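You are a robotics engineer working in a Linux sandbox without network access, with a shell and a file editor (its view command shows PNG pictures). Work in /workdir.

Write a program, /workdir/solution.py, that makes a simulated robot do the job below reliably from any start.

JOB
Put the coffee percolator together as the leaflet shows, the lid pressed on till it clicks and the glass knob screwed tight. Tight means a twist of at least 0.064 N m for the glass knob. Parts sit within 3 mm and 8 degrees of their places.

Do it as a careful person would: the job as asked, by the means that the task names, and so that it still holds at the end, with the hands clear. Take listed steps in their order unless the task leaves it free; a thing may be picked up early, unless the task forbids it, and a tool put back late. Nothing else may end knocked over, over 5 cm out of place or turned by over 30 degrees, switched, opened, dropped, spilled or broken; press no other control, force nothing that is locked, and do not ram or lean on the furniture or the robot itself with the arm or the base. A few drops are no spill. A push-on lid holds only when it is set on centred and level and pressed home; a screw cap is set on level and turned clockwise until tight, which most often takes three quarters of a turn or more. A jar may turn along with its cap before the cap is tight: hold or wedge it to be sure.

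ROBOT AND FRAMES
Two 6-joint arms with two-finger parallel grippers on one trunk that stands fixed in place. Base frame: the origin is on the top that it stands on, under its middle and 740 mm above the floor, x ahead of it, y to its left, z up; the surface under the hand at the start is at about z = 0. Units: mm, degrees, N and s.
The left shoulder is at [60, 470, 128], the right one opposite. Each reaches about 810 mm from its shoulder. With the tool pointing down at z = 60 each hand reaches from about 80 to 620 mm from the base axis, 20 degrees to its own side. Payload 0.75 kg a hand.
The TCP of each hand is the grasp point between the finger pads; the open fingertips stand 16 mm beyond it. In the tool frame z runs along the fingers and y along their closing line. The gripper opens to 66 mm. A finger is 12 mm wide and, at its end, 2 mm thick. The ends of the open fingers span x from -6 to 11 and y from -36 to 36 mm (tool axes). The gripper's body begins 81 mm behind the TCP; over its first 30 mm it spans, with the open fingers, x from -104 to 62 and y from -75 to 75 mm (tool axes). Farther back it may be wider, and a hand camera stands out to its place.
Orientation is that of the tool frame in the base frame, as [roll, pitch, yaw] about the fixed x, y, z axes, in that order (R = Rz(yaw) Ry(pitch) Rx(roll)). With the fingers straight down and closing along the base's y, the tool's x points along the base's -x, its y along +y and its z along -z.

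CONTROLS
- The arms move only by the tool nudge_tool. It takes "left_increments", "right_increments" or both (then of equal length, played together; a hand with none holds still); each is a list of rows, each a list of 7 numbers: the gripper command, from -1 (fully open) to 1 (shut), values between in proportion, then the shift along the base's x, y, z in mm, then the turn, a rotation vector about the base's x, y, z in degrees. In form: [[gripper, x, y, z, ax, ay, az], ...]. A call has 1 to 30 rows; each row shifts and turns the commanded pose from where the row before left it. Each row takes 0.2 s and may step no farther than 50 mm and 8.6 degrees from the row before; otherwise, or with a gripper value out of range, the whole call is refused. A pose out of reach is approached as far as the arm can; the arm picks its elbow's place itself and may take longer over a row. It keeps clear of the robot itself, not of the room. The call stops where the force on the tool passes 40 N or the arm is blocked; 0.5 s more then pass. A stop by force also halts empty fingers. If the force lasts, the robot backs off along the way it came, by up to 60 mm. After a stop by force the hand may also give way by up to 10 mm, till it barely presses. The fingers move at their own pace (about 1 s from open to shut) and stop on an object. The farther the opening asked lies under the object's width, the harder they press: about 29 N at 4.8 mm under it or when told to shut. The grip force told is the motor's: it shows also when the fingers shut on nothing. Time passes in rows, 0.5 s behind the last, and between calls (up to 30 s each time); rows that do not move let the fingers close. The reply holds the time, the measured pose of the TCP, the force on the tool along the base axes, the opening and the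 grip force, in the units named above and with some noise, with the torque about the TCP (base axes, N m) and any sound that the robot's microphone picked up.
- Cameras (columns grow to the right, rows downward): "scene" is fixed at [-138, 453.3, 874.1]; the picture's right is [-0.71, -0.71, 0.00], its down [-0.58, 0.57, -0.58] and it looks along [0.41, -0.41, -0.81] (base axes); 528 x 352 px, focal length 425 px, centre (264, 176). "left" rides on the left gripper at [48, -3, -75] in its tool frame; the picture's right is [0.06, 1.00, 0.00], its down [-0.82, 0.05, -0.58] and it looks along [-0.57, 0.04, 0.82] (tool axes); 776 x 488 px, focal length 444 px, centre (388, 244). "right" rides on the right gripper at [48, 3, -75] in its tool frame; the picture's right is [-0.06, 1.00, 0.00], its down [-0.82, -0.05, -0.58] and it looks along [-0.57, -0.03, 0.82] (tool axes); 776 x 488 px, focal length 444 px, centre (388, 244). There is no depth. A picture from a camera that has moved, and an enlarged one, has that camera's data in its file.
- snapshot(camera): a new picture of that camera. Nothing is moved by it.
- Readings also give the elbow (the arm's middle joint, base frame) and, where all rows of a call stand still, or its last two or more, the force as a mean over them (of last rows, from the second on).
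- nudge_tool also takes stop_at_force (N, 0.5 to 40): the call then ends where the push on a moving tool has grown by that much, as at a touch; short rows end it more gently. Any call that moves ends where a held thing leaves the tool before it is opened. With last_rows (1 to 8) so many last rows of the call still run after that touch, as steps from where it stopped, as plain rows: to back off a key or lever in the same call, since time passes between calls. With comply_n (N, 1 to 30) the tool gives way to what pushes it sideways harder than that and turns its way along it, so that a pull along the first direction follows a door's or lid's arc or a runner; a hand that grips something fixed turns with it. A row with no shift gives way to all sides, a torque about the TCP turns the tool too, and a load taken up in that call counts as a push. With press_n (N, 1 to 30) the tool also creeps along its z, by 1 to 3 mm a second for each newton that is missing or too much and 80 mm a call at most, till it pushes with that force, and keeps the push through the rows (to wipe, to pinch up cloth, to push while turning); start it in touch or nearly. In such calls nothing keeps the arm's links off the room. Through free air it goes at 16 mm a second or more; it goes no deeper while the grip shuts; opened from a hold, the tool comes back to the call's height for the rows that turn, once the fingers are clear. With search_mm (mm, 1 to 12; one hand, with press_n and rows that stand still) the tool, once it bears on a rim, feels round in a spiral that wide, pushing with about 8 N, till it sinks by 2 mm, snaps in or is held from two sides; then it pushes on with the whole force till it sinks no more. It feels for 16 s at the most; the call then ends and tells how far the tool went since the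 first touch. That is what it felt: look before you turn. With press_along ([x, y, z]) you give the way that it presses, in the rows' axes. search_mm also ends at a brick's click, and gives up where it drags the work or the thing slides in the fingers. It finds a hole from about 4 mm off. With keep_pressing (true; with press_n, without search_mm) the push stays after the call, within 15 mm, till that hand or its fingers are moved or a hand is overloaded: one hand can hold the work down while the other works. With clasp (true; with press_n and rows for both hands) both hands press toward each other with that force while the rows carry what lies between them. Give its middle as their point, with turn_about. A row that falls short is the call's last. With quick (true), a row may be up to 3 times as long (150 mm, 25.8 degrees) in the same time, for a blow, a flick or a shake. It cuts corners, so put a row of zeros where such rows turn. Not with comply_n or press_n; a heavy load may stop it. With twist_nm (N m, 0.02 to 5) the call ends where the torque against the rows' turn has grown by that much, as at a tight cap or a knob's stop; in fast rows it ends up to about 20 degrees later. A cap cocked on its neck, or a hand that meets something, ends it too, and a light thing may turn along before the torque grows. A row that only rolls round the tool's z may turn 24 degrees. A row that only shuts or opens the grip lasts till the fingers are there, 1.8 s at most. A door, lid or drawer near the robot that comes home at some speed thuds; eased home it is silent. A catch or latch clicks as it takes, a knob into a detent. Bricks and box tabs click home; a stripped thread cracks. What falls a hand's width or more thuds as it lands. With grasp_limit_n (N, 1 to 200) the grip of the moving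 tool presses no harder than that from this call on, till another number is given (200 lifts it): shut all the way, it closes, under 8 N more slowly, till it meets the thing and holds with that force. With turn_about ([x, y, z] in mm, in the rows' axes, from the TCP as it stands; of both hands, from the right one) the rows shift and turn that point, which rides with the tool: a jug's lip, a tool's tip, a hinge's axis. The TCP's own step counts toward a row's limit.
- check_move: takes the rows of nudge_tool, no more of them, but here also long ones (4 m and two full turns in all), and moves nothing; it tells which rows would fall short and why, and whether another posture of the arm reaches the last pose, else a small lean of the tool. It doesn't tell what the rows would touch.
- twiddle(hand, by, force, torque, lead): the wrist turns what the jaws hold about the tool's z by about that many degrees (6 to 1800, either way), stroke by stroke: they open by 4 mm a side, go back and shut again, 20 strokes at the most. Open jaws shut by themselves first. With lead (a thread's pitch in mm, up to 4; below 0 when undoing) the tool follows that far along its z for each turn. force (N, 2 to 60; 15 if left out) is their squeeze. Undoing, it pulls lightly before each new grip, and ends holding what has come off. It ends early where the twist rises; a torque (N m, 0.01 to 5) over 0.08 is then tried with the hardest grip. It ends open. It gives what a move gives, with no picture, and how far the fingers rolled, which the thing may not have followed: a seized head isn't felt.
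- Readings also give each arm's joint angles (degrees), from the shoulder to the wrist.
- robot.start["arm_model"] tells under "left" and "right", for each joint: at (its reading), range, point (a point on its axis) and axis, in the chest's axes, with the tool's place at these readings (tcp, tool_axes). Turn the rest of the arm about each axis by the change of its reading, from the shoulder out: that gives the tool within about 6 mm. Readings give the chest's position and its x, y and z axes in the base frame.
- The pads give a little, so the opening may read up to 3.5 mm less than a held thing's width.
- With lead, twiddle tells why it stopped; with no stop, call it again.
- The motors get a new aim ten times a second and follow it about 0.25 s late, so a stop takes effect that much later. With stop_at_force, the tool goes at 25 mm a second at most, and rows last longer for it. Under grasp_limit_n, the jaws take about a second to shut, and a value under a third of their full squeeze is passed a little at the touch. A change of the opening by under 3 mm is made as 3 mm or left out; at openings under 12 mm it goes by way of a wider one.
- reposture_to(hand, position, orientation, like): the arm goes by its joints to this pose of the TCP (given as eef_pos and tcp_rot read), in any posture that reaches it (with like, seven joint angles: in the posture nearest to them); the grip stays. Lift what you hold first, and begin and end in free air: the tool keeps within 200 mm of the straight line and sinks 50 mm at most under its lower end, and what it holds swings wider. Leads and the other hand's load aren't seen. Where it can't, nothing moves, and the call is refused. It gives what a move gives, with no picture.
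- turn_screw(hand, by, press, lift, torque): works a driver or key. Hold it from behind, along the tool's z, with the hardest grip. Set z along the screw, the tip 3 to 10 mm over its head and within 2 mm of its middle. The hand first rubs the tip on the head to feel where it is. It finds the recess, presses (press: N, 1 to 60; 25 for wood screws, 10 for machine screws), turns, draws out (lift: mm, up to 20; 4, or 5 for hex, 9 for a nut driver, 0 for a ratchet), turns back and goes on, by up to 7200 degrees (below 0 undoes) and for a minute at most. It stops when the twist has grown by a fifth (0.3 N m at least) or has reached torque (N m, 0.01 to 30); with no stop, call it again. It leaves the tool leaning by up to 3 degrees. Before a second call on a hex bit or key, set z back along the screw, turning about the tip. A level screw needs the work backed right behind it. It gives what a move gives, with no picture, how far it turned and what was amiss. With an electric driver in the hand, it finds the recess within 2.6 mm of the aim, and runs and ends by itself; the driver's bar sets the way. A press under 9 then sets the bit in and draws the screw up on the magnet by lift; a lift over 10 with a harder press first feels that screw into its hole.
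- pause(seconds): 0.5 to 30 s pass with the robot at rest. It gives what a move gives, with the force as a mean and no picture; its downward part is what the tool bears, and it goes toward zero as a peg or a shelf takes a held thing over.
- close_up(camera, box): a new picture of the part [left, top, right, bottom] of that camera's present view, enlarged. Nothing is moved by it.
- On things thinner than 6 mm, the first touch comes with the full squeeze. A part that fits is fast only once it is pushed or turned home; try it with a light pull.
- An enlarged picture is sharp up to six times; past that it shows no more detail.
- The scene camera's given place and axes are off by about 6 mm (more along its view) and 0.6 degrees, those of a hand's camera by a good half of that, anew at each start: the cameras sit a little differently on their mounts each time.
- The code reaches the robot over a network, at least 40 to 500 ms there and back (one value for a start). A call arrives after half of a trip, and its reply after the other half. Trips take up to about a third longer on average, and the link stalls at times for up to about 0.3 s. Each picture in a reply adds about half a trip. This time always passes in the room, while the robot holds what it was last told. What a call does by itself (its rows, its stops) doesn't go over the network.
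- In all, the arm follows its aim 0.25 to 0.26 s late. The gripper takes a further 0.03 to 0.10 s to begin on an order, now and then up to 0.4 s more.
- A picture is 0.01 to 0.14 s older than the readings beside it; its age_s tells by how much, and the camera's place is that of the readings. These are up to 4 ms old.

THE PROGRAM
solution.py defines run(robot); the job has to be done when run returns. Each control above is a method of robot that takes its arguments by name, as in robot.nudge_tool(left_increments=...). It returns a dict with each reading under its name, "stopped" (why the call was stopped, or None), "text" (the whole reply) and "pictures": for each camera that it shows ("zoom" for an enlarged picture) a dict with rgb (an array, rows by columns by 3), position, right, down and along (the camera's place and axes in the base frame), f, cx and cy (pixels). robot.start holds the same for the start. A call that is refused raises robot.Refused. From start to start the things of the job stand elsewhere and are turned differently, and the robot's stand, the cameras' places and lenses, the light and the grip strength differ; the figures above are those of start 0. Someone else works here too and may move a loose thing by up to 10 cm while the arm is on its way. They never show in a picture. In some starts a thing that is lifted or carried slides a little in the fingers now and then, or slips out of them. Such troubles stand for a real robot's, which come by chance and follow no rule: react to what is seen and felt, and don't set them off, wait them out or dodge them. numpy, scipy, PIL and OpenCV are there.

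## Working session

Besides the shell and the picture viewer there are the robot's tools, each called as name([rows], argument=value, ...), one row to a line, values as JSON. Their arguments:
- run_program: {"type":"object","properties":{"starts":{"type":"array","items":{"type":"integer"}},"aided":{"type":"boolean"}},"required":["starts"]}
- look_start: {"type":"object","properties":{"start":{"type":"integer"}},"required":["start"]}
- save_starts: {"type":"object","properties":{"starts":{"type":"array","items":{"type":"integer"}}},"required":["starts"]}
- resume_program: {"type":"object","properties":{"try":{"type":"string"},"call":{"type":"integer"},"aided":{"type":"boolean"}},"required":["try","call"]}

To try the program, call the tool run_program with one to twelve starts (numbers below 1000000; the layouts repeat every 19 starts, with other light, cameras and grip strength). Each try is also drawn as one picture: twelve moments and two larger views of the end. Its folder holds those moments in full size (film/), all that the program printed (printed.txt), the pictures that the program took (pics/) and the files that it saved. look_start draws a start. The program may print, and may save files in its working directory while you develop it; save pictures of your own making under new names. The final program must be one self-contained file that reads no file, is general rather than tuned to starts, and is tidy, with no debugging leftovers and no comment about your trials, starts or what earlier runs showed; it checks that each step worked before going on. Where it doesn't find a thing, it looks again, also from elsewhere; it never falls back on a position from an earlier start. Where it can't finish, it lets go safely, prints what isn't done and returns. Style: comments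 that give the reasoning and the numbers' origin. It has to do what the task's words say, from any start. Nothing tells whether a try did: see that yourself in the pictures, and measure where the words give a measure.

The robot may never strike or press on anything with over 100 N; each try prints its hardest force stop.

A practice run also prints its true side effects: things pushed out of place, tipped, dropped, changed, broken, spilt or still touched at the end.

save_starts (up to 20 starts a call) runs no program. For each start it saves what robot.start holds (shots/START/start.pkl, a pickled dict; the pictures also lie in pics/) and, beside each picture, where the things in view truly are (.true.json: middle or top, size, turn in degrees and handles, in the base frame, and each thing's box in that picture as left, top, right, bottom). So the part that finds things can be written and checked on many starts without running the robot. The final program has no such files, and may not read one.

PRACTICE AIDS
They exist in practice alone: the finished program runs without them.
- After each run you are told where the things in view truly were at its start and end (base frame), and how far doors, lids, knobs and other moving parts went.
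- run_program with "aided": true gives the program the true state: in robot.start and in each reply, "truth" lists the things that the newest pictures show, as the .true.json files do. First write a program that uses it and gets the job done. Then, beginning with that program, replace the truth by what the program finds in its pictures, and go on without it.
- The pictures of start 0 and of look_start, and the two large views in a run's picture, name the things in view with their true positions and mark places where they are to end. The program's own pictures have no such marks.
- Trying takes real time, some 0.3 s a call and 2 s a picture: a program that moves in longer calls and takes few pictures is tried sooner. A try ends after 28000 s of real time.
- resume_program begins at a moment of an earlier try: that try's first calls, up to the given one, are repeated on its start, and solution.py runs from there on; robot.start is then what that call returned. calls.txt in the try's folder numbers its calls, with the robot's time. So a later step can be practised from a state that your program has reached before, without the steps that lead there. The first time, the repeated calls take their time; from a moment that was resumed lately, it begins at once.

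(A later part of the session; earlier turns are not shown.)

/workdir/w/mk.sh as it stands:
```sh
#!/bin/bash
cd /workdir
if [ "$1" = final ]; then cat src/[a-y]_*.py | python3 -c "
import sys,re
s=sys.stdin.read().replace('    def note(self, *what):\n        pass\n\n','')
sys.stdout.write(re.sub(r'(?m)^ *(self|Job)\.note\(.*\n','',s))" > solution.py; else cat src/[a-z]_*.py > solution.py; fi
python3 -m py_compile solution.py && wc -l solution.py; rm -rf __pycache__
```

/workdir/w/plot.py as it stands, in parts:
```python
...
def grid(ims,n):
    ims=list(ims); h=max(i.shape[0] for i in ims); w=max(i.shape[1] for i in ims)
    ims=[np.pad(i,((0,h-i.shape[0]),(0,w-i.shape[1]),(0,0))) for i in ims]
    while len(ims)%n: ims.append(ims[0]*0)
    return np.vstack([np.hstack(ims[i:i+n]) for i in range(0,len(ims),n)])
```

```bash
cd /workdir; w/mk.sh final; for d in runs/056_start96 runs/056_start115; do echo $d; sed -n '/== pick spring/,/== put spring/p' $d/log.txt | grep -v "pic \|>>" | cut -c1-230; done; for d in runs/056_*; do echo $d; grep -h "shut \| miss " $d/log.txt | grep -v follow | tr -s ' ' | tr '\n' ';'; echo; done
```

```text
1517 solution.py
runs/056_start96
== pick spring call 137 t 301.2 195.7 cpu 59
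    heading -135 27.02530331605187
        go [  50.53 -108.59  -75.71] [  54.21    5.43 -143.69] -> [ 1.72 -0.35 -0.39] [0.19 0.34 0.18] dq [-20.78   9.43  10.    39.49 -36.57 175.55] q [-88.3  -10.27 116.56  28.43  61.09 107.77]
    sight spring (array([163.52, 127.33,   5.  ]), array([-0.49,  0.53, -0.  ]), array([ 0., -0.]), 0.97) pad [162.3  127.16 165.39] w 66.0
    heading 165 19.809153626822525
        go [ 1.22  0.18 -0.39] [-28.97   0.18  52.68] -> [-1.06  0.44 -2.44] [ 0.02 -0.46  0.17] dq [  20.93   -7.01    6.57  -42.34  -14.39 -260.67] q [ -67.36  -17.29  123.13  -13.9    46.7  -152.9 ]
        go [  -1.06    0.44 -121.44] [ 0.02 -0.46  0.17] -> [-0.02  1.15  1.48] [ 0.24  0.23 -0.42] dq [ -0.27  13.3   13.46 -13.5  -24.62  16.52] q [ -67.64   -3.99  136.59  -27.4    22.08 -136.38]
    sight spring (array([162.46, 126.89,   5.  ]), array([-1.06, -0.44, -0.  ]), array([0., 0.]), 0.95) pad [163.85 126.28  44.32] w 66.0
        go [ -0.79   0.73 -29.05] [0.29 0.03 0.02] -> [-0.66  0.08  0.37] [-0.11  0.03  0.36] dq [ -0.28   4.8    2.17 -10.27  -6.26  10.35] q [ -67.89    0.84  138.94  -38.43   15.54 -125.7 ]
    sight spring (array([162.28, 126.86,   5.  ]), array([-0.18, -0.02,  0.  ]), array([0., 0.]), 0.91) pad [163.23 126.81  14.33] w 29.0
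        edge [3, 4] [-0.95  0.06  0.67] -> [-0.54 -0.57  1.09] dq [ 0.04  0.02 -0.    0.18  0.25 -0.57]
        edge [1, 3, 4] [-0.54 -0.57  1.09] -> [ 0.27 -0.67  0.89] dq [ 0.   -0.06  0.03 -0.45  0.18 -0.44]
        go [ 0.27 -0.67  0.89] [0.21 0.2  1.76] -> [ 0.48  0.67 -0.54] [-0.01 -0.07  0.36] dq [-0.25 -0.16 -0.07  0.4  -0.26  0.76] q [ -68.11    0.69  138.92  -38.34   15.6  -126.01]
    shut spring [ 0.48  0.67 -0.54]
        go [  0.   0. 150.] [0. 0. 0.] -> [ 0.29 -0.27 -0.06] [ 0.33  0.01 -0.19] dq [  0.21 -17.77 -15.78  24.68  31.23 -27.53] q [ -68.04  -17.12  123.2   -13.84   46.88 -152.71]
== put spring call 158 t 350.1 195.7 cpu 59
runs/056_start115
== pick spring call 128 t 296.9 198.2 cpu 58
    heading -150 27.992929660252376
        go [  47.75 -108.32  -74.71] [  47.75    6.97 -130.49] -> [ 0.75  0.57 -0.3 ] [ 0.13  0.3  -0.18] dq [-17.39   6.01  12.94  33.45 -43.34 195.  ] q [-84.37 -13.87 119.9   22.38  53.83 128.38]
    sight spring (array([163.66, 127.55,   5.01]), array([ 0.2 , -0.17,  0.  ]), array([0., 0.]), 0.92) pad [162.71 127.26 165.21] w 66.0
    heading 165 22.440721119261248
        go [ 0.94  0.3  -0.2 ] [-21.1    0.31  39.41] -> [-1.09 -0.66 -1.47] [-0.04  0.09  0.51] dq [  16.73   -2.92    2.52  -35.09   -5.85 -282.71] q [ -67.66  -16.78  122.43  -12.66   48.01 -154.3 ]
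        go [  -1.09   -0.66 -120.47] [-0.04  0.09  0.51] -> [0.25 0.08 0.29] [ 0.06 -0.03 -0.17] dq [ -0.23  12.51  13.95 -12.35 -25.33  15.23] q [ -67.89   -4.27  136.38  -25.01   22.68 -139.07]
    sight spring (array([162.38, 127.3 ,   5.02]), array([-1.28, -0.26,  0.01]), array([0., 0.]), 0.92) pad [163.41 127.48  45.72] w 66.0
        go [ -0.83  -0.4  -29.59] [ 0.06  0.07 -0.17] -> [-0.65  0.33 -0.48] [-0.08 -0.15 -0.26] dq [-0.14  4.89  2.01 -9.78 -6.31 10.31] q [ -68.08    0.77  138.46  -34.79   16.24 -128.76]
    sight spring (array([161.97, 126.92,   5.02]), array([-0.41, -0.38,  0.  ]), array([0., 0.]), 0.88) pad [163.02 126.96  15.5 ] w 28.8
        edge [3, 4] [-1.05 -0.04 -0.48] -> [ 0.07  0.42 -1.03] dq [ 0.   -0.09  0.12 -1.52 -0.    0.51]
        edge [1, 3, 4] [ 0.07  0.42 -1.03] -> [-0.45  0.81 -1.02] dq [-0.05  0.06 -0.08  0.45 -0.12 -0.04]
        edge [1, 3, 4] [-0.45  0.81 -1.02] -> [-0.24 -0.59  1.05] dq [-0.03  0.26 -0.05  1.18  0.23 -1.05]
        edge [1, 3, 4] [-0.24 -0.59  1.05] -> [ 0.19 -1.12  1.27] dq [ 0.07  0.01 -0.05  0.07  0.34 -0.36]
        edge [1, 3, 4] [ 0.19 -1.12  1.27] -> [ 0.16 -1.12  1.27] dq [-0.03 -0.01  0.01  0.08 -0.05 -0.54]
        edge [1, 3, 4] [ 0.16 -1.12  1.27] -> [0.02 0.15 0.52] dq [-0.01 -0.02  0.02 -1.04 -0.29  0.2 ]
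    shut spring [0.02 0.15 0.52]
        go [  0.   0. 150.] [0. 0. 0.] -> [-2.04  1.75 -3.24] [-0.2  -0.45 -0.12] dq [  0.22 -17.57 -16.22  23.17  31.02 -26.  ] q [ -67.85  -16.66  122.24  -13.15   47.25 -155.45]
== put spring call 152 t 351.4 198.2 cpu 59
runs/056_start109
 shut stem [-0.05 -0.26 0.1 ]; stem miss [ 0.9 0.35 -0.09]; shut spring [ 0.32 0.35 -0. ]; spring miss [-0.23 0.01 0.92]; shut basket [-0.16 -0.1 -0.69]; basket miss [0.21 0.53 1.88]; shut filter [-0.68 -0.04 -0.21]; filter miss [ 0.85 -0.61 1.94]; shut spreader [ 0.67 -0.09 0.2 ]; spreader miss [ 0.13 -0.65 2.35]; shut lid [ 0.64 -0.5 0.44]; lid miss [-0.27 1.13 3.18]; shut knob [ 0.3 -0.28 -0.37]; knob miss [0.53 0.96 3.06]; knob miss [0.02 0. 0.84]; shut knob [-0.19 -0.7 -0.32];
runs/056_start112
 shut stem [-0.01 -0.36 -0.1 ]; stem miss [ 0.06 0.51 -0.73]; shut spring [ 0.28 -0.82 0.68]; spring miss [-0.54 -0.23 1.21]; shut basket [0.7 0.48 0.81]; basket miss [0.21 1.54 1.54]; shut filter [ 0.58 -0.18 0.6 ]; filter miss [ 1.04 0.17 -0.82]; shut spreader [ 0.25 -0.9 0.17]; spreader miss [ 0.21 -0.08 1.26]; shut lid [ 0.05 -0.48 -0. ]; lid miss [0.21 0.21 1.62]; shut knob [ 0.83 -0.21 0.61]; knob miss [ 0.19 -0.23 0.8 ]; shut knob [-0.08 0.54 0.11];
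runs/056_start115
 shut stem [ 0.28 -0.53 -0.03]; stem miss [ 1.73 -1.16 2.93]; shut spring [0.02 0.15 0.52]; spring miss [-0.25 -1.29 3.28]; shut basket [ 0.13 -0.06 0.84]; basket miss [0.39 1.26 0.91]; shut filter [0.36 0.36 0.04]; filter miss [-0.14 -0.42 0.97]; shut spreader [-0.44 -0.76 0.27]; spreader miss [-0.06 -0.37 1.01]; shut lid [ 0.42 -0.3 0.81]; lid miss [-0.67 0.08 0.18]; shut knob [ 0.68 -0.36 0.34]; knob miss [0.06 0.03 0.76]; shut knob [ 0.39 -0.59 0.67]; shut knob [ 0.63 -0.5 0.16];
runs/056_start74
 shut stem [ 0.49 -0.03 0.53]; stem miss [ 0.13 -1.79 -0.23]; shut spring [ 0.53 -0.05 -0.13]; spring miss [0.16 0.03 0.71]; shut basket [ 0.47 -0.05 0.47]; basket miss [-0.17 0.27 -0.67]; shut filter [0.01 0.35 0.2 ]; filter miss [ 1.35 -3.77 9.37]; filter miss [-0.41 -0.8 -1.07]; shut spreader [-0.1 0.06 -0.02]; spreader miss [-0.06 -0.71 1.07]; shut lid [0.21 0.59 0.74]; lid miss [-0.13 0.74 0.46]; shut knob [-0.36 -0.13 -0.61]; knob miss [-0.01 -0.13 1.98]; shut knob [ 0.06 0.73 -0.27];
runs/056_start84
 shut stem [ 0.58 -0.17 0.61]; stem miss [-0.12 0.28 -0.22]; shut spring [0.3 0.08 0.48]; spring miss [-1.4 0.95 -0.81]; shut basket [-0.07 -0.52 0.24]; basket miss [0.06 1.07 0.62]; shut filter [ 0.68 -0.21 0.83]; filter miss [-0.86 -0.5 -0.55]; shut spreader [ 0.64 -0.26 0.04]; spreader miss [0.37 1.77 0.34]; shut lid [0.47 0.68 0.76]; lid miss [-0.55 0.83 3.78]; shut knob [ 0.37 -0.49 -0.9 ]; knob miss [ 0.15 -0.13 0.68]; shut knob [-0.05 -0.22 -0.57];
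runs/056_start85
 shut stem [-0.14 0.16 0.54]; stem miss [0.36 0.2 0.53]; shut spring [-0.59 -0.45 0.84]; spring miss [-0.42 -0.54 0.85]; shut basket [ 0.46 0.53 -0.72]; basket miss [ 0.64 0.3 -0.85]; shut filter [0.72 0.07 0.04]; filter miss [ 0.51 -3.98 7.38]; filter miss [ 0.77 -4.47 9.11]; filter miss [ 0.95 -0.64 0.59]; shut spreader [-0.49 -0.41 0.35]; spreader miss [-0.04 0.13 -2.07]; shut lid [ 0.55 0.5 -0.43]; lid miss [-0.09 0.81 3.76]; shut knob [ 0.37 -0.55 -0.3 ]; knob miss [-0.05 0.08 0.88]; shut knob [-0.08 -0.28 -0.09];
runs/056_start86
 shut stem [ 0.44 -0.19 0.38]; stem miss [ 1.37 -1.68 1.97]; shut spring [ 0.1 -0.22 0.56]; spring miss [ 0.14 -0.4 0.55]; shut basket [0.67 0.03 0.2 ]; basket miss [ 0.55 -0.47 -0.27]; shut filter [0.67 0.58 0.02]; filter miss [ 1.24 -1.54 8.38]; filter miss [ 0.81 -0.19 -0.37]; shut spreader [-0.29 0.11 -0.5 ]; spreader miss [-0.35 -0.01 -0.5 ]; shut lid [ 0.61 -0.02 -0.64]; lid miss [0.29 0.08 2.17]; shut knob [ 0.14 -0.14 0.32]; knob miss [0.52 1.37 3.09]; knob miss [ 0.03 -0.09 0.8 ]; shut knob [-0.33 -0.36 0.1 ];
runs/056_start96
 shut stem [-0.44 0.92 -0.02]; stem miss [-0.55 0.56 -0.38]; shut spring [ 0.48 0.67 -0.54]; spring miss [ 0.63 -0.14 1.83]; shut basket [ 0.71 -0.17 0.21]; basket miss [ 0.49 -0.16 1.32]; shut filter [ 0.41 -0.16 -0.37]; filter miss [-0.3 0.04 -0.17]; shut spreader [ 0.43 -0.51 0.22]; spreader miss [0.34 0.04 1.03]; shut lid [-0.12 -0.13 -0.6 ]; lid miss [0.21 0.09 1.21]; shut knob [-0.13 0.35 -0.06]; knob miss [ 0.15 -0.11 0.83]; shut knob [ 0.04 -0.97 -0.83];
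```

```bash
cd /workdir; for r in $(ls runs | cut -c1-3 | sort -u | tail -36); do n=$(cat runs/${r}_*/log.txt 2>/dev/null | grep -c "== put filter"); [ "$n" -gt 0 ] && echo "$r puts $n $(for p in stem spring basket filter spreader lid knob; do echo -n "$p $(cat runs/${r}_*/log.txt | grep -c "$p miss")/$(cat runs/${r}_*/log.txt | grep -c "== put $p") "; done)"; done; for d in runs/056_start85 runs/056_start74; do sed -n '/== put filter/,/== fasten filter/p' $d/log.txt | grep -v ">>" | cut -c1-210; done
```

```text
022 puts 4 stem 4/4 spring 4/4 basket 4/4 filter 4/4 spreader 4/4 lid 4/4 knob 4/4 
023 puts 6 stem 6/6 spring 6/6 basket 6/6 filter 7/6 spreader 6/6 lid 6/6 knob 5/5 
024 puts 12 stem 22/14 spring 12/12 basket 14/12 filter 13/12 spreader 12/12 lid 11/36 knob 10/9 
025 puts 11 stem 11/11 spring 12/12 basket 12/11 filter 12/11 spreader 11/11 lid 11/13 knob 11/11 
032 puts 4 stem 5/5 spring 4/4 basket 4/4 filter 4/4 spreader 4/4 lid 4/4 knob 6/3 
034 puts 2 stem 6/6 spring 2/2 basket 2/2 filter 4/2 spreader 2/2 lid 2/2 knob 2/2 
035 puts 5 stem 5/5 spring 5/5 basket 7/5 filter 5/5 spreader 5/5 lid 5/5 knob 2/2 
040 puts 4 stem 4/4 spring 5/4 basket 4/4 filter 4/4 spreader 4/4 lid 4/4 knob 4/4 
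043 puts 3 stem 3/3 spring 3/3 basket 3/3 filter 3/3 spreader 3/3 lid 3/3 knob 3/3 
056 puts 8 stem 8/8 spring 8/8 basket 8/8 filter 12/8 spreader 8/8 lid 8/8 knob 10/8 
== put filter call 215 t 482.0 456.0 cpu 62
        go [0.   0.   5.22] [ 24.29  -0.33 -54.35] -> [-0.51  0.82 -2.07] [-0.42 -0.2  -0.09] dq [-11.06 -14.86  11.13  14.34 -21.08 -72.42] q [ -56.3   -26.9   128.09  -10.41   57.32 -151.34]
        go [ -23.84 -187.88   -2.07] [-5.69 -0.16 11.8 ] -> [-0.08 -1.57  1.53] [-0.   -0.18  0.19] dq [-15.98  31.73 -31.28   0.83  -0.78  -3.4 ] q [ -72.28    4.84   96.8    -9.57   56.55 -154.74]
        edge [1, 3, 4] [-0.08 -1.57 -6.47] -> [ 0.32  0.09 -0.81] dq [-0.06  0.78 -0.03 -0.16 -0.27 -0.13]
    sight filter (array([162.24,  21.39, 152.74]), array([-0.09, -0.47, -0.07]), array([ 0.47, -0.33]), 0.99) pad [162.4   21.13 163.76] w 20.8
      pic 33 l put filter 0.99/0.66
    filter line [162.69  22.64  -0.01] [-0.44 -1.25  0.74]
        go [  0.44   1.25 -34.74] [0.31 0.31 0.49] -> [-0.94 -0.28  0.77] [-0.05  0.6   0.11] dq [ 0.02  1.68  4.75 -0.28 -6.21  1.43] q [ -72.33    7.31  101.5   -10.01   50.08 -153.45]
        edge [3, 4] [-0.94 -0.28  0.77] -> [ 0.51 -2.02  1.72] dq [ 0.04 -0.    0.07 -0.33  0.5   0.17]
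        edge [3, 4] [ 0.51 -2.02  1.72] -> [ 1.14 -0.69  1.37] dq [-0.06 -0.02  0.08 -0.24 -0.41 -0.08]
        edge [3, 4] [ 1.14 -0.69  1.37] -> [ 1.04 -0.49  1.28] dq [ 0.01  0.03 -0.06  0.    0.03 -0.  ]
        edge [3, 4] [ 1.04 -0.49  1.28] -> [-1.06 -0.14  1.06] dq [ 0.01 -0.03  0.03  0.57 -0.33  0.01]
        edge [3, 4] [-1.06 -0.14  1.06] -> [-0.05  0.61  0.64] dq [ 0.01  0.02 -0.06 -0.45 -0.01  0.02]
      pic 34 l put filter 0.82/1.00
    sight filter (array([162.75,  21.65, 117.29]), array([ 0.01, -0.37, -0.07]), array([ 0.08, -0.19]), 0.97) pad [162.86  21.35 128.49] w 20.8
      pic 35 l put filter 0.97/0.66
    filter line [162.78  22.39  -0.02] [-0.02 -0.74 -0.69]
        edge [1, 3, 4] [  0.02   0.74 -14.31] -> [-0.5   3.66 -7.73] dq [-0.02  1.24 -0.5  -0.12 -0.16  0.07]
    filter entered [ 0.5  -3.66  7.73] [-1.5, 4.1, 8.0]
      pic 36 l put filter 0.81/1.00
    sight filter (array([163.29,  18.4 , 110.36]), array([ 0.02, -0.33, -0.35]), array([-0.  , -0.73]), 0.61) pad [163.32  18.64 121.49] w 20.8
    filter miss [ 0.51 -3.98  7.38]
        go [-0.51  3.98  7.62] [-0.08  0.73  0.24] -> [ 0.94 -1.38  7.22] [ 0.14  0.93 -0.31] dq [ 0.12 -0.85  1.02 -0.23  0.14  0.83] q [ -72.21    7.74  102.08  -10.89   49.81 -152.44]
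        edge [1, 3, 4] [ 0.94 -1.38  7.22] -> [ 0.44 -0.28  1.4 ] dq [ 0.03 -0.67 -0.   -0.08 -0.28  0.16]
      pic 37 l put filter 0.61/0.66
    sight filter (array([162.46,  22.82, 116.33]), array([ 0.12,  0.16, -0.25]), array([-0.91, -0.79]), 0.67) pad [162.31  23.05 127.71] w 20.5
      pic 38 l put filter 0.67/0.66
    filter line [163.    22.32  -0.04] [-0.54  0.5  -1.62]
        edge [1, 3, 4] [  0.54  -0.5  -13.38] -> [-0.74  3.39 -7.56] dq [ 0.05  1.11 -0.33 -0.27 -0.71  0.34]
    filter entered [ 0.74 -3.39  7.56] [-1.0, 2.1, 9.7]
      pic 39 l put filter 0.82/1.00
    sight filter (array([163.77,  17.85, 112.07]), array([ 0.04, -1.08,  1.55]), array([-0.54,  0.45]), 0.52) pad [164.32  19.57 121.48] w 19.5
    filter miss [ 0.77 -4.47  9.11]
        go [-0.77  4.47  5.89] [-0.33 -0.42 -0.64] -> [ 0.06 -0.54  3.39] [0.12 0.29 0.37] dq [ 0.23 -0.59  0.08 -0.14  1.38 -0.79] q [ -71.88    7.6   101.88  -11.15   50.16 -152.76]
        edge [1, 3, 4] [ 0.06 -0.54  3.39] -> [-0.28 -0.44  1.14] dq [ 0.03 -0.29  0.02  0.01 -0.07 -0.11]
      pic 40 l put filter 0.52/0.58
    sight filter (array([164.05,  25.28, 116.3 ]), array([ 0.77,  2.51, -0.52]), array([-0.38,  1.08]), 0.65) pad [163.92  24.42 126.24] w 19.5
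      pic 41 l put filter 0.65/0.62
    filter line [163.74  22.08  -0.07] [ 0.31  3.19 -1.64]
        edge [3, 4] [-0.31 -3.19  1.64] -> [ 0.24 -2.11  0.91] dq [-0.01 -0.01 -0.05 -0.31 -0.16  0.  ]
        edge [3, 4] [ 0.24 -2.11  0.91] -> [ 0.11 -1.64  0.68] dq [-0.02 -0.05  0.08  0.   -0.26 -0.01]
        go [ 0.11 -1.64  0.68] [-0.5  -1.58  0.4 ] -> [ 0.89 -1.78  5.33] [0.34 0.45 0.43] dq [-0.01  1.44 -1.58  0.17  2.33 -0.17] q [ -71.88    8.69  100.36  -11.28   52.01 -153.04]
        edge [1, 3, 4] [ 0.89 -1.78  5.33] -> [ 0.72 -0.56  0.46] dq [-0.02 -0.49 -0.13 -0.04 -0.12  0.12]
        edge [3, 4] [ 0.72 -0.56  0.46] -> [-0.26  0.93 -0.01] dq [ 0.05 -0.09  0.2  -0.09 -0.75  0.22]
        edge [3, 4] [-0.26  0.93 -0.01] -> [0.58 0.47 1.01] dq [-0.06  0.07  0.05 -0.03  0.11  0.07]
      pic 42 l put filter 0.83/1.00
    sight filter (array([162.73,  20.47, 117.42]), array([-0.43, -1.14,  0.5 ]), array([1.35, 4.91]), 0.94) pad [163.01  20.68 126.85] w 19.5
      pic 43 l put filter 0.94/0.60
    filter line [163.37  21.98  -0.08] [-0.63 -1.51 -0.5 ]
        go [0.63 1.51 0.5 ] [ 1.12 -4.96  0.39] -> [-1.13 -1.47  3.35] [0.07 0.3  0.48] dq [-1.08  2.3  -3.98  4.44  5.89 -3.97] q [ -73.01   10.48   96.51   -7.01   57.12 -156.63]
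        edge [1, 3, 4] [-1.13 -1.47  3.35] -> [-0.28  0.44 -1.86] dq [ 0.04 -0.52 -0.08 -0.56 -0.27 -0.01]
      pic 44 l put filter 0.82/1.00
    sight filter (array([163.49,  21.42, 119.63]), array([-0.16, -0.12, -0.14]), array([0.6 , 1.35]), 0.86) pad [163.68  21.05 129.31] w 19.5
      pic 45 l put filter 0.86/0.59
    filter line [163.61  22.04  -0.1 ] [-0.13 -0.63  1.73]
        edge [1, 3, 4] [  0.13   0.63 -16.73] -> [-1.    0.64 -0.02] dq [-0.02  2.06  0.03  0.35 -0.31  0.01]
    filter entered [ 1.   -0.64  0.02] [0.4, 0.1, 1.2]
      pic 46 l put filter 0.81/1.00
    sight filter (array([164.57,  21.4 , 103.5 ]), array([-0.05, -0.  ,  0.57]), array([ 0.91, -0.86]), 0.82) pad [164.84  20.73 112.58] w 19.5
    filter miss [ 0.95 -0.64  0.59]
        go [ 0.14  1.69 -2.59] [0.46 1.11 0.77] -> [ 0.19 -0.52  1.38] [0.03 0.19 0.29] dq [ 0.01 -0.72  2.04 -0.05 -2.31  0.66] q [ -72.99   11.28   98.5    -7.25   54.25 -155.99]
    filter down [-0.19  0.52 -1.38] [1.8, -4.9, 0.6]
      pic 47 l put filter 0.82/0.58
== fasten filter call 264 t 545.1 456.0 cpu 64
== put filter call 213 t 456.3 434.0 cpu 61
        go [0.   0.   6.45] [  48.     -0.78 -109.55] -> [-0.61  0.44 -2.33] [-0.29 -0.48 -0.3 ] dq [  -2.3   -32.67   19.32    1.24  -28.6  -120.33] q [ -38.55  -48.31  139.67  -12.48   66.52 -151.22]
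        go [  64.8  -302.92   -2.33] [-7.17 -0.35 15.14] -> [-1.45 -1.2  -0.12] [0.14 0.23 0.35] dq [-24.96  59.15 -51.5    2.56  -8.18  -8.01] q [ -63.51   10.84   88.18   -9.93   58.34 -159.24]
        edge [1, 3, 4] [-1.45 -1.2  -8.12] -> [-0.89 -0.82  0.46] dq [ 0.03  0.94  0.11 -0.28 -0.02  0.02]
    sight filter (array([247.92,  19.27, 151.83]), array([-0.14,  0.  ,  0.29]), array([ 1.02, -1.01]), 0.99) pad [248.2   19.1  162.33] w 20.8
      pic 33 l put filter 0.99/0.71
    filter line [247.35  18.93   0.01] [ 0.58  0.34 -0.18]
        go [ -0.58  -0.34 -33.82] [0.67 1.14 0.65] -> [-0.52  0.74  0.82] [0.1  0.15 0.13] dq [-0.21  1.05  5.6  -0.49 -7.74  1.47] q [ -63.69   12.83   93.89  -10.69   50.59 -157.74]
        edge [3, 4] [-0.52  0.74  0.82] -> [ 0.36 -0.8   1.76] dq [ 0.03 -0.01  0.09 -0.07  0.38  0.07]
        edge [3, 4] [ 0.36 -0.8   1.76] -> [0.05 0.17 1.45] dq [ 0.01  0.06 -0.09 -0.1  -0.16  0.07]
      pic 34 l put filter 0.79/1.00
    sight filter (array([247.49,  17.74, 117.02]), array([ 0.2 , -1.01,  0.46]), array([ 0.27, -0.03]), 1.0) pad [247.65  17.64 127.79] w 20.8
      pic 35 l put filter 1.00/0.70
    filter line [247.16  18.71   0.  ] [ 0.33 -0.97 -0.99]
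        edge [1, 3, 4] [ -0.33   0.97 -14.01] -> [-1.39  3.7  -9.19] dq [-0.05  0.9  -0.4   0.02 -0.32 -0.17]
    filter entered [ 1.39 -3.7   9.19] [-0.8, 2.2, 8.1]
      pic 36 l put filter 0.82/1.00
    sight filter (array([248.51,  14.94, 112.38]), array([-0.04, -0.07,  0.18]), array([ 0.42, -1.05]), 0.94) pad [248.7   14.67 122.97] w 20.8
    filter miss [ 1.35 -3.77  9.37]
        go [-1.35  3.77  5.63] [0.17 1.09 0.3 ] -> [1.21 0.38 6.38] [0.23 0.79 0.37] dq [-0.03 -0.85  1.47 -0.31 -0.88  0.19] q [ -63.69   12.87   95.05  -11.49   49.15 -157.41]
        edge [1, 3, 4] [1.21 0.38 6.38] -> [-0.14 -0.16  1.43] dq [-0.   -0.63  0.06  0.5  -0.09 -0.04]
      pic 37 l put filter 0.94/0.71
    sight filter (array([247.43,  18.49, 116.98]), array([ 0.14, -0.38,  0.4 ]), array([-0.35, -0.13]), 1.0) pad [247.47  18.4  127.58] w 20.8
      pic 38 l put filter 1.00/0.71
    filter line [247.05  18.39   0.  ] [ 0.38  0.1  -1.02]
        edge [1, 3, 4] [ -0.38  -0.1  -13.98] -> [0.41 0.72 1.14] dq [-0.    1.82  0.   -0.4  -0.26 -0.06]
    filter entered [-0.41 -0.72 -1.14] [0.0, 0.8, 0.7]
      pic 39 l put filter 0.82/1.00
    sight filter (array([246.64,  17.59, 101.93]), array([-0.  , -0.08,  0.06]), array([ 0.68, -1.38]), 0.94) pad [246.88  17.26 112.46] w 20.8
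    filter miss [-0.41 -0.8  -1.07]
        go [-0.78  1.35 -0.93] [0.38 1.57 0.56] -> [ 0.68 -1.18  2.05] [ 0.08  0.49 -0.13] dq [-0.02 -0.92  2.28 -0.43 -2.45  1.15] q [ -63.71   13.14   97.33  -11.87   46.31 -156.33]
    filter down [-0.68  1.18 -2.05] [1.5, -4.4, 0.8]
        edge [3, 4] [ 0.68 -1.18  2.05] -> [-0.59  0.19  1.71] dq [ 0.05  0.01  0.07 -0.07 -0.61  0.11]
      pic 40 l put filter 0.94/0.71
== fasten filter call 239 t 493.7 434.0 cpu 62
```

```bash
cd /workdir; python3 - <<'E'
import sys,cv2,os; sys.path.insert(0,'/workdir/w')
from plot import grid
ims=[cv2.resize(cv2.imread('runs/056_start%d/d%03d.jpg'%(s,n)),None,fx=.5,fy=.5,interpolation=cv2.INTER_AREA) for s,n in [(85,k) for k in (34,35,36,37,39,40,45,46)]+[(74,k) for k in (35,36,37,39)]]
cv2.imwrite('w/c.png',grid(ims,4))
E
for d in runs/02[2-5]_* runs/03[245]_* runs/04[03]_* runs/056_*; do [ -f $d/log.txt ] && sed -n '/== put filter/,/== fasten filter/p' $d/log.txt | grep "filter line\|filter miss" | tr -s ' ' | awk -v d=$d '/line/{l=$0} /miss/{print d, l, $0}'; done | cut -c6-150
```

```text
022_start3  filter line [187.71 2.73 0.01] [-0.3 0.27 0.25]  filter miss [ 1.75 -0.61 1.32]
022_start4  filter line [293.59 -20.04 0.04] [-0.14 0.86 -2.17]  filter miss [ 0.6 -0.8 2.76]
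022_start6  filter line [266.37 7.86 -0.03] [-0.67 0.14 0.78]  filter miss [ 1.77 -0.39 2.76]
022_start7  filter line [217.02 -39.8 -0.03] [ 0.67 0.63 -1.88]  filter miss [ 0.53 -0.83 2.68]
023_start22  filter line [186.4 1.85 0. ] [0.65 1.07 0.12]  filter miss [-0.02 -0.39 0.64]
023_start23  filter line [292.97 -20.29 0.01] [-0.2 0.61 0.34]  filter miss [ 0.27 -0.63 1.08]
023_start25  filter line [265.96 7.9 -0. ] [ 0.69 -0.71 1.31]  filter miss [-0.29 0.53 -1.69]
023_start27  filter line [309.35 -43.36 0.04] [ 0.88 0.9 -0.94]  filter miss [ 1.07 -0.3 2.42]
023_start28  filter line [164.57 23.61 -0.01] [ 0.21 -0.47 -0.9 ]  filter miss [ 0.7 -2.66 8.53]
023_start28  filter line [164.63 23.16 -0.02] [ 0.05 1.25 -1.04]  filter miss [-0.7 0.04 -0.82]
023_start29  filter line [301.8 -41.89 -0.01] [-0.45 0.24 0.15]  filter miss [-1. 1.14 -1.8 ]
024_start30  filter line [167.13 -28.04 -0.02] [-0.07 0.08 0.23]  filter miss [ 0.4 -1.18 4.13]
024_start30  filter line [167.11 -28.07 -0.04] [0.38 0.28 1.44]  filter miss [-0.63 0.95 -1.45]
024_start31  filter line [158.89 9.26 0.01] [-0.55 -0.02 0.93]  filter miss [-0.59 0.5 -0.08]
024_start32  filter line [219.04 18.86 0.05] [-0.02 -0.52 0.03]  filter miss [ 0.67 -0.83 0.55]
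024_start33  filter line [204.3 -44.24 0.03] [-0.13 -0.09 -0.36]  filter miss [ 0.86 -0.6 1.45]
024_start34  filter line [276.43 -34.5 0.01] [-0.08 0.56 -1.19]  filter miss [ 0.91 -0.6 0.44]
024_start35  filter line [228.13 13. -0. ] [0.2 0.44 0.21]  filter miss [0.67 0.26 0.75]
024_start36  filter line [245.91 17.77 0.04] [0.32 0.03 0.03]  filter miss [ 0.46 -0.5 0.46]
024_start37  filter line [262.41 -57.14 -0.02] [ 0.12 0.57 -0.21]  filter miss [ 0.3 -1.09 2.69]
024_start38  filter line [194.63 23.67 -0.01] [-0.02 -0.51 1.07]  filter miss [-0.09 -1.48 1.62]
024_start39  filter line [224.38 -30.48 -0.04] [-0.12 0.33 0.99]  filter miss [-0.55 -1.87 1.89]
024_start40  filter line [266.3 -51.51 0.04] [0.54 0.78 1.24]  filter miss [0.27 0.83 1.46]
024_start41  filter line [186.93 3.3 0.03] [ 0.27 0.7 -0.91]  filter miss [-0.01 -0.47 1.55]
025_start31  filter line [158.95 9.23 -0.01] [-0.02 0.6 0.94]  filter miss [ 0.43 -0.2 0.06]
025_start37  filter line [261.82 -57.4 -0.02] [-0.95 0.19 -0.9 ]  filter miss [ 0.53 -0.85 1.35]
025_start39  filter line [225.16 -29.07 -0.04] [ 0.87 0.71 -1.18]  filter miss [ 0.82 -1.22 2.29]
025_start42  filter line [291.25 -20.89 0.01] [0.07 0.99 0.3 ]  filter miss [-0.11 -1.29 2.26]
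025_start43  filter line [169.99 -56.36 0. ] [-0.17 -0.26 -0.5 ]  filter miss [ 0.32 -0.94 1.29]
025_start44  filter line [267.11 7.56 0.04] [-0.14 0.6 -0.76]  filter miss [ 0.24 -0.24 2.11]
025_start45  filter line [218.31 -39.65 0.02] [ 1.05 -0.19 -0.59]  filter miss [-0.32 0.57 1.14]
025_start47  filter line [164.63 22.88 0. ] [-0.25 -0.04 0.58]  filter miss [ 0.98 -0.66 0.84]
025_start48  filter line [301.17 -40.93 -0. ] [-0.28 0.21 -1.07]  filter miss [-0.14 -0.31 1.54]
025_start49  filter line [165.97 -27.87 0. ] [-0.1 -0.16 -0.86]  filter miss [ 0.73 -1.18 1.85]
025_start50  filter line [159.91 9.61 0. ] [ 0.63 -0.21 0.68]  filter miss [ 0.81 -1.78 8.97]
025_start50  filter line [159.92 9.44 -0. ] [ 0.08 0.47 -1.65]  filter miss [ 0.09 0.48 -2.16]
032_start2  filter line [265.73 -51.17 -0.03] [-0.38 0.14 -1.49]  filter miss [-0.54 0.63 -0.62]
032_start3  filter line [187.13 1.75 0.02] [-0.07 0.58 1.12]  filter miss [-0.05 -0.84 2.4 ]
032_start4  filter line [291.41 -20.15 0.1 ] [-0.16 0.46 -0.95]  filter miss [-0.78 -0.83 0.63]
032_start6  filter line [266.91 8.78 -0.04] [-0.55 0.51 -0.75]  filter miss [0.35 0.34 1.92]
034_start3  filter line [187.38 2.27 0.02] [0.1 0.32 0.84]  filter miss [ 0.24 -2.39 9.8 ]
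034_start3  filter line [187.65 2.19 0.03] [-0.08 1.24 -1.83]  filter miss [-0.65 0.06 -0.41]
034_start4  filter line [291.37 -20.17 0.08] [ 0.07 -0.11 -1.02]  filter miss [-0.46 -3.03 10.34]
034_start4  filter line [291.28 -20.43 0.13] [-0.25 0.46 0.66]  filter miss [-0.06 0.39 -3.11]
035_start0  filter line [194.18 22.73 -0.03] [-0.52 0.82 -1.93]  filter miss [ 1.34 -0.14 0.23]
035_start27  filter line [308.45 -42.89 0.04] [-0.86 0.22 -1.37]  filter miss [-0.08 -1.6 1.94]
035_start28  filter line [163.28 22.24 0. ] [0.11 0.26 0.78]  filter miss [-0.03 0.4 0.51]
035_start30  filter line [166.88 -28.01 -0.02] [ 0.58 -0.43 -0.62]  filter miss [0.1 0.75 0.56]
035_start7  filter line [217.98 -40.27 -0.02] [-0.04 -0. -0.18]  filter miss [ 0.61 -0.77 2.05]
040_start27  filter line [309.18 -42.28 0.04] [ 0.85 1.11 -1.84]  filter miss [-1.07 -0.86 1.99]
040_start4  filter line [291.63 -20.93 0.06] [0.6 0.24 0.5 ]  filter miss [-0.12 -0.57 0.85]
040_start5  filter line [170.49 -56.91 -0.02] [ 0.77 0.26 -0.41]  filter miss [0.36 1.09 0.98]
040_start7  filter line [217.71 -40.45 -0.02] [ 0.91 -0.1 -0.21]  filter miss [ 0.67 -0.85 0.57]
043_start66  filter line [164. 22.72 0.04] [ 0.11 -0.55 -1.2 ]  filter miss [ 0.41 0.13 -1.38]
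043_start72  filter line [275.33 -33.39 0.03] [-0.77 0.52 0.42]  filter miss [ 0.69 -0.35 2.06]
043_start74  filter line [246.32 17.98 0.01] [ 0.67 -0.33 -1.03]  filter miss [ 0.28 -0.52 0.67]
056_start109  filter line [204.28 -44.46 0.04] [-0.3 0.34 0.32]  filter miss [ 0.85 -0.61 1.94]
056_start112  filter line [245.03 18.83 -0.01] [-0.52 -0.11 -0.15]  filter miss [ 1.04 0.17 -0.82]
056_start115  filter line [224.3 -29.76 0.01] [ 0.05 -0.21 0.04]  filter miss [-0.14 -0.42 0.97]
056_start74  filter line [247.16 18.71 0. ] [ 0.33 -0.97 -0.99]  filter miss [ 1.35 -3.77 9.37]
056_start74  filter line [247.05 18.39 0. ] [ 0.38 0.1 -1.02]  filter miss [-0.41 -0.8 -1.07]
056_start84  filter line [308.94 -39.24 0.16] [ 0.04 -0.28 0.54]  filter miss [-0.86 -0.5 -0.55]
056_start85  filter line [162.78 22.39 -0.02] [-0.02 -0.74 -0.69]  filter miss [ 0.51 -3.98 7.38]
056_start85  filter line [163. 22.32 -0.04] [-0.54 0.5 -1.62]  filter miss [ 0.77 -4.47 9.11]
056_start85  filter line [163.61 22.04 -0.1 ] [-0.13 -0.63 1.73]  filter miss [ 0.95 -0.64 0.59]
056_start86  filter line [302.3 -41.32 -0.03] [ 0.39 -0.23 0.32]  filter miss [ 1.24 -1.54 8.38]
056_start86  filter line [302.37 -41.49 -0.06] [ 0.34 0.16 -0.68]  filter miss [ 0.81 -0.19 -0.37]
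056_start96  filter line [223.98 -29.01 -0. ] [ 1.18 -0.13 -0.65]  filter miss [-0.3 0.04 -0.17]
```

View /workdir/w/c.png

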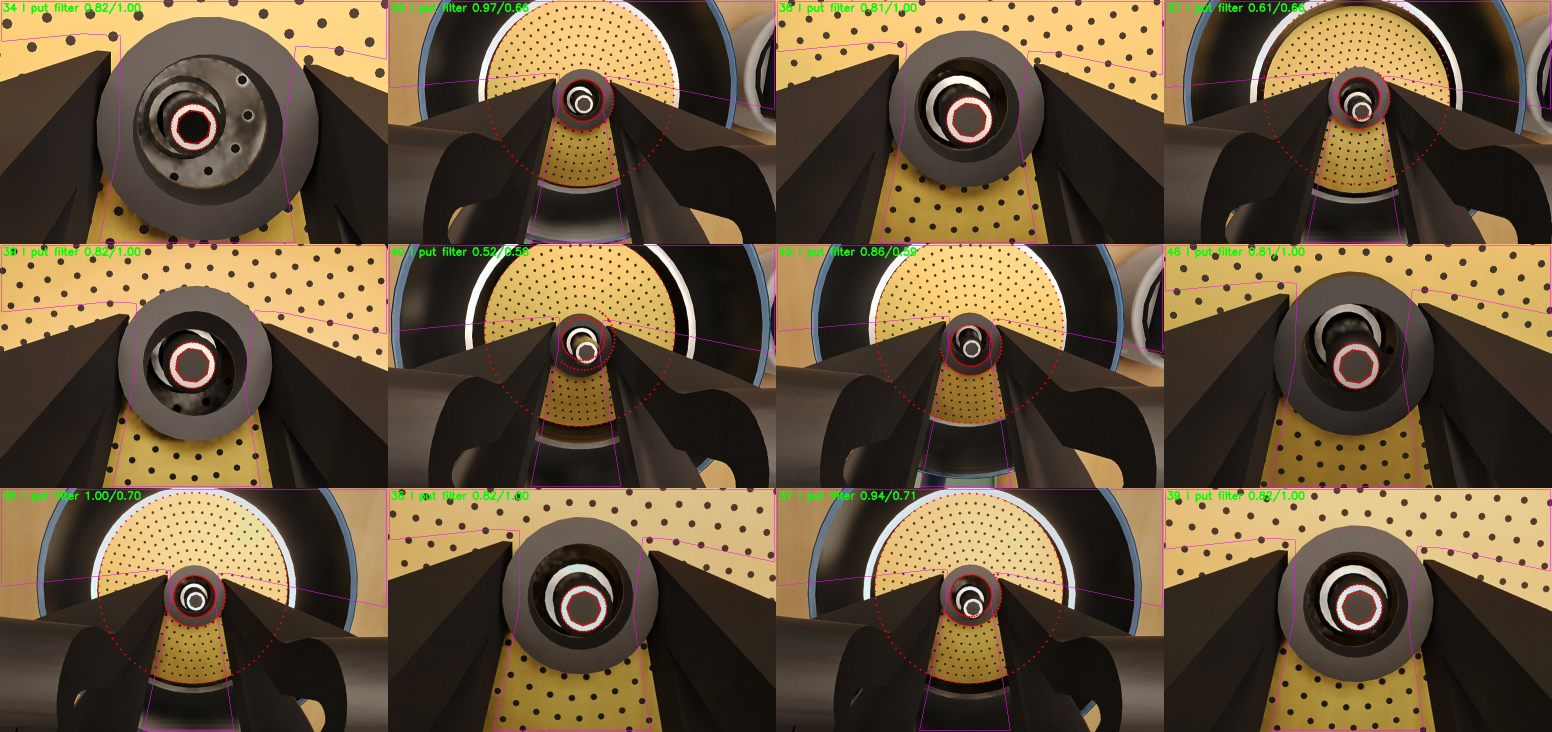

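```bash
cd /workdir && ls && ls w && wc -l src/*.py solution.py && cat w/mk.sh && ls runs 2>/dev/null | tail -5
```

```text
pics
runs
shots
solution.py
src
src_v1
src_v10
src_v2
src_v3
src_v4
src_v5
src_v6
src_v7
src_v8
src_v9
start0
w
a.png
aimlog.txt
arm0.py
b.png
base.py
c.png
cal.pkl
cm.txt
collect.py
drop.py
drop.txt
e1.py
e10.py
e11.py
e12.py
e13.py
e14.py
e15.py
e16.py
e2.py
e3.py
e4.py
e5.py
e6.py
e7.py
e8.py
e9.py
final_036.py
final_044.py
final_047.py
fit0.py
fit1.py
hunt.txt
insp.py
k1.py
k1.txt
k2.py
k2.txt
kin.py
kin2.py
last.py
lay.txt
lg.sh
lib.py
m.py
m0.png
m1.png
mk.sh
o0.txt
o1.txt
o2.txt
obs.pkl
plot.py
pm.py
pull.txt
res.py
s0.png
s1.png
s2.png
settle.txt
st.py
t1.py
t10.py
t11.py
t12.py
t13.py
t14.py
t15.py
t16.py
t17.py
t18.py
t19.py
t2.py
t20.py
t21.py
t22.py
t3.py
t30.py
t31.py
t32.py
t33.py
t34.py
t35.py
t36.py
t37.py
t38.py
t39.py
t4.py
t40.py
t41.py
t42.py
t43.py
t44.py
t45.py
t5.py
t6.py
t7.py
t8.py
t9.py
topple.py
truth.txt
tw.txt
tw2.txt
z.py
    69 src/a_head.py
   353 src/b_vision.py
   391 src/c_arm.py
   720 src/d_job.py
   120 src/z_dev.py
  1517 solution.py
  3170 total
#!/bin/bash
cd /workdir
if [ "$1" = final ]; then cat src/[a-y]_*.py | python3 -c "
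import sys,re
s=sys.stdin.read().replace('    def note(self, *what):\n        pass\n\n','')
sys.stdout.write(re.sub(r'(?m)^ *(self|Job)\.note\(.*\n','',s))" > solution.py; else cat src/[a-z]_*.py > solution.py; fi
python3 -m py_compile solution.py && wc -l solution.py; rm -rf __pycache__
056_start74
056_start84
056_start85
056_start86
056_start96
```

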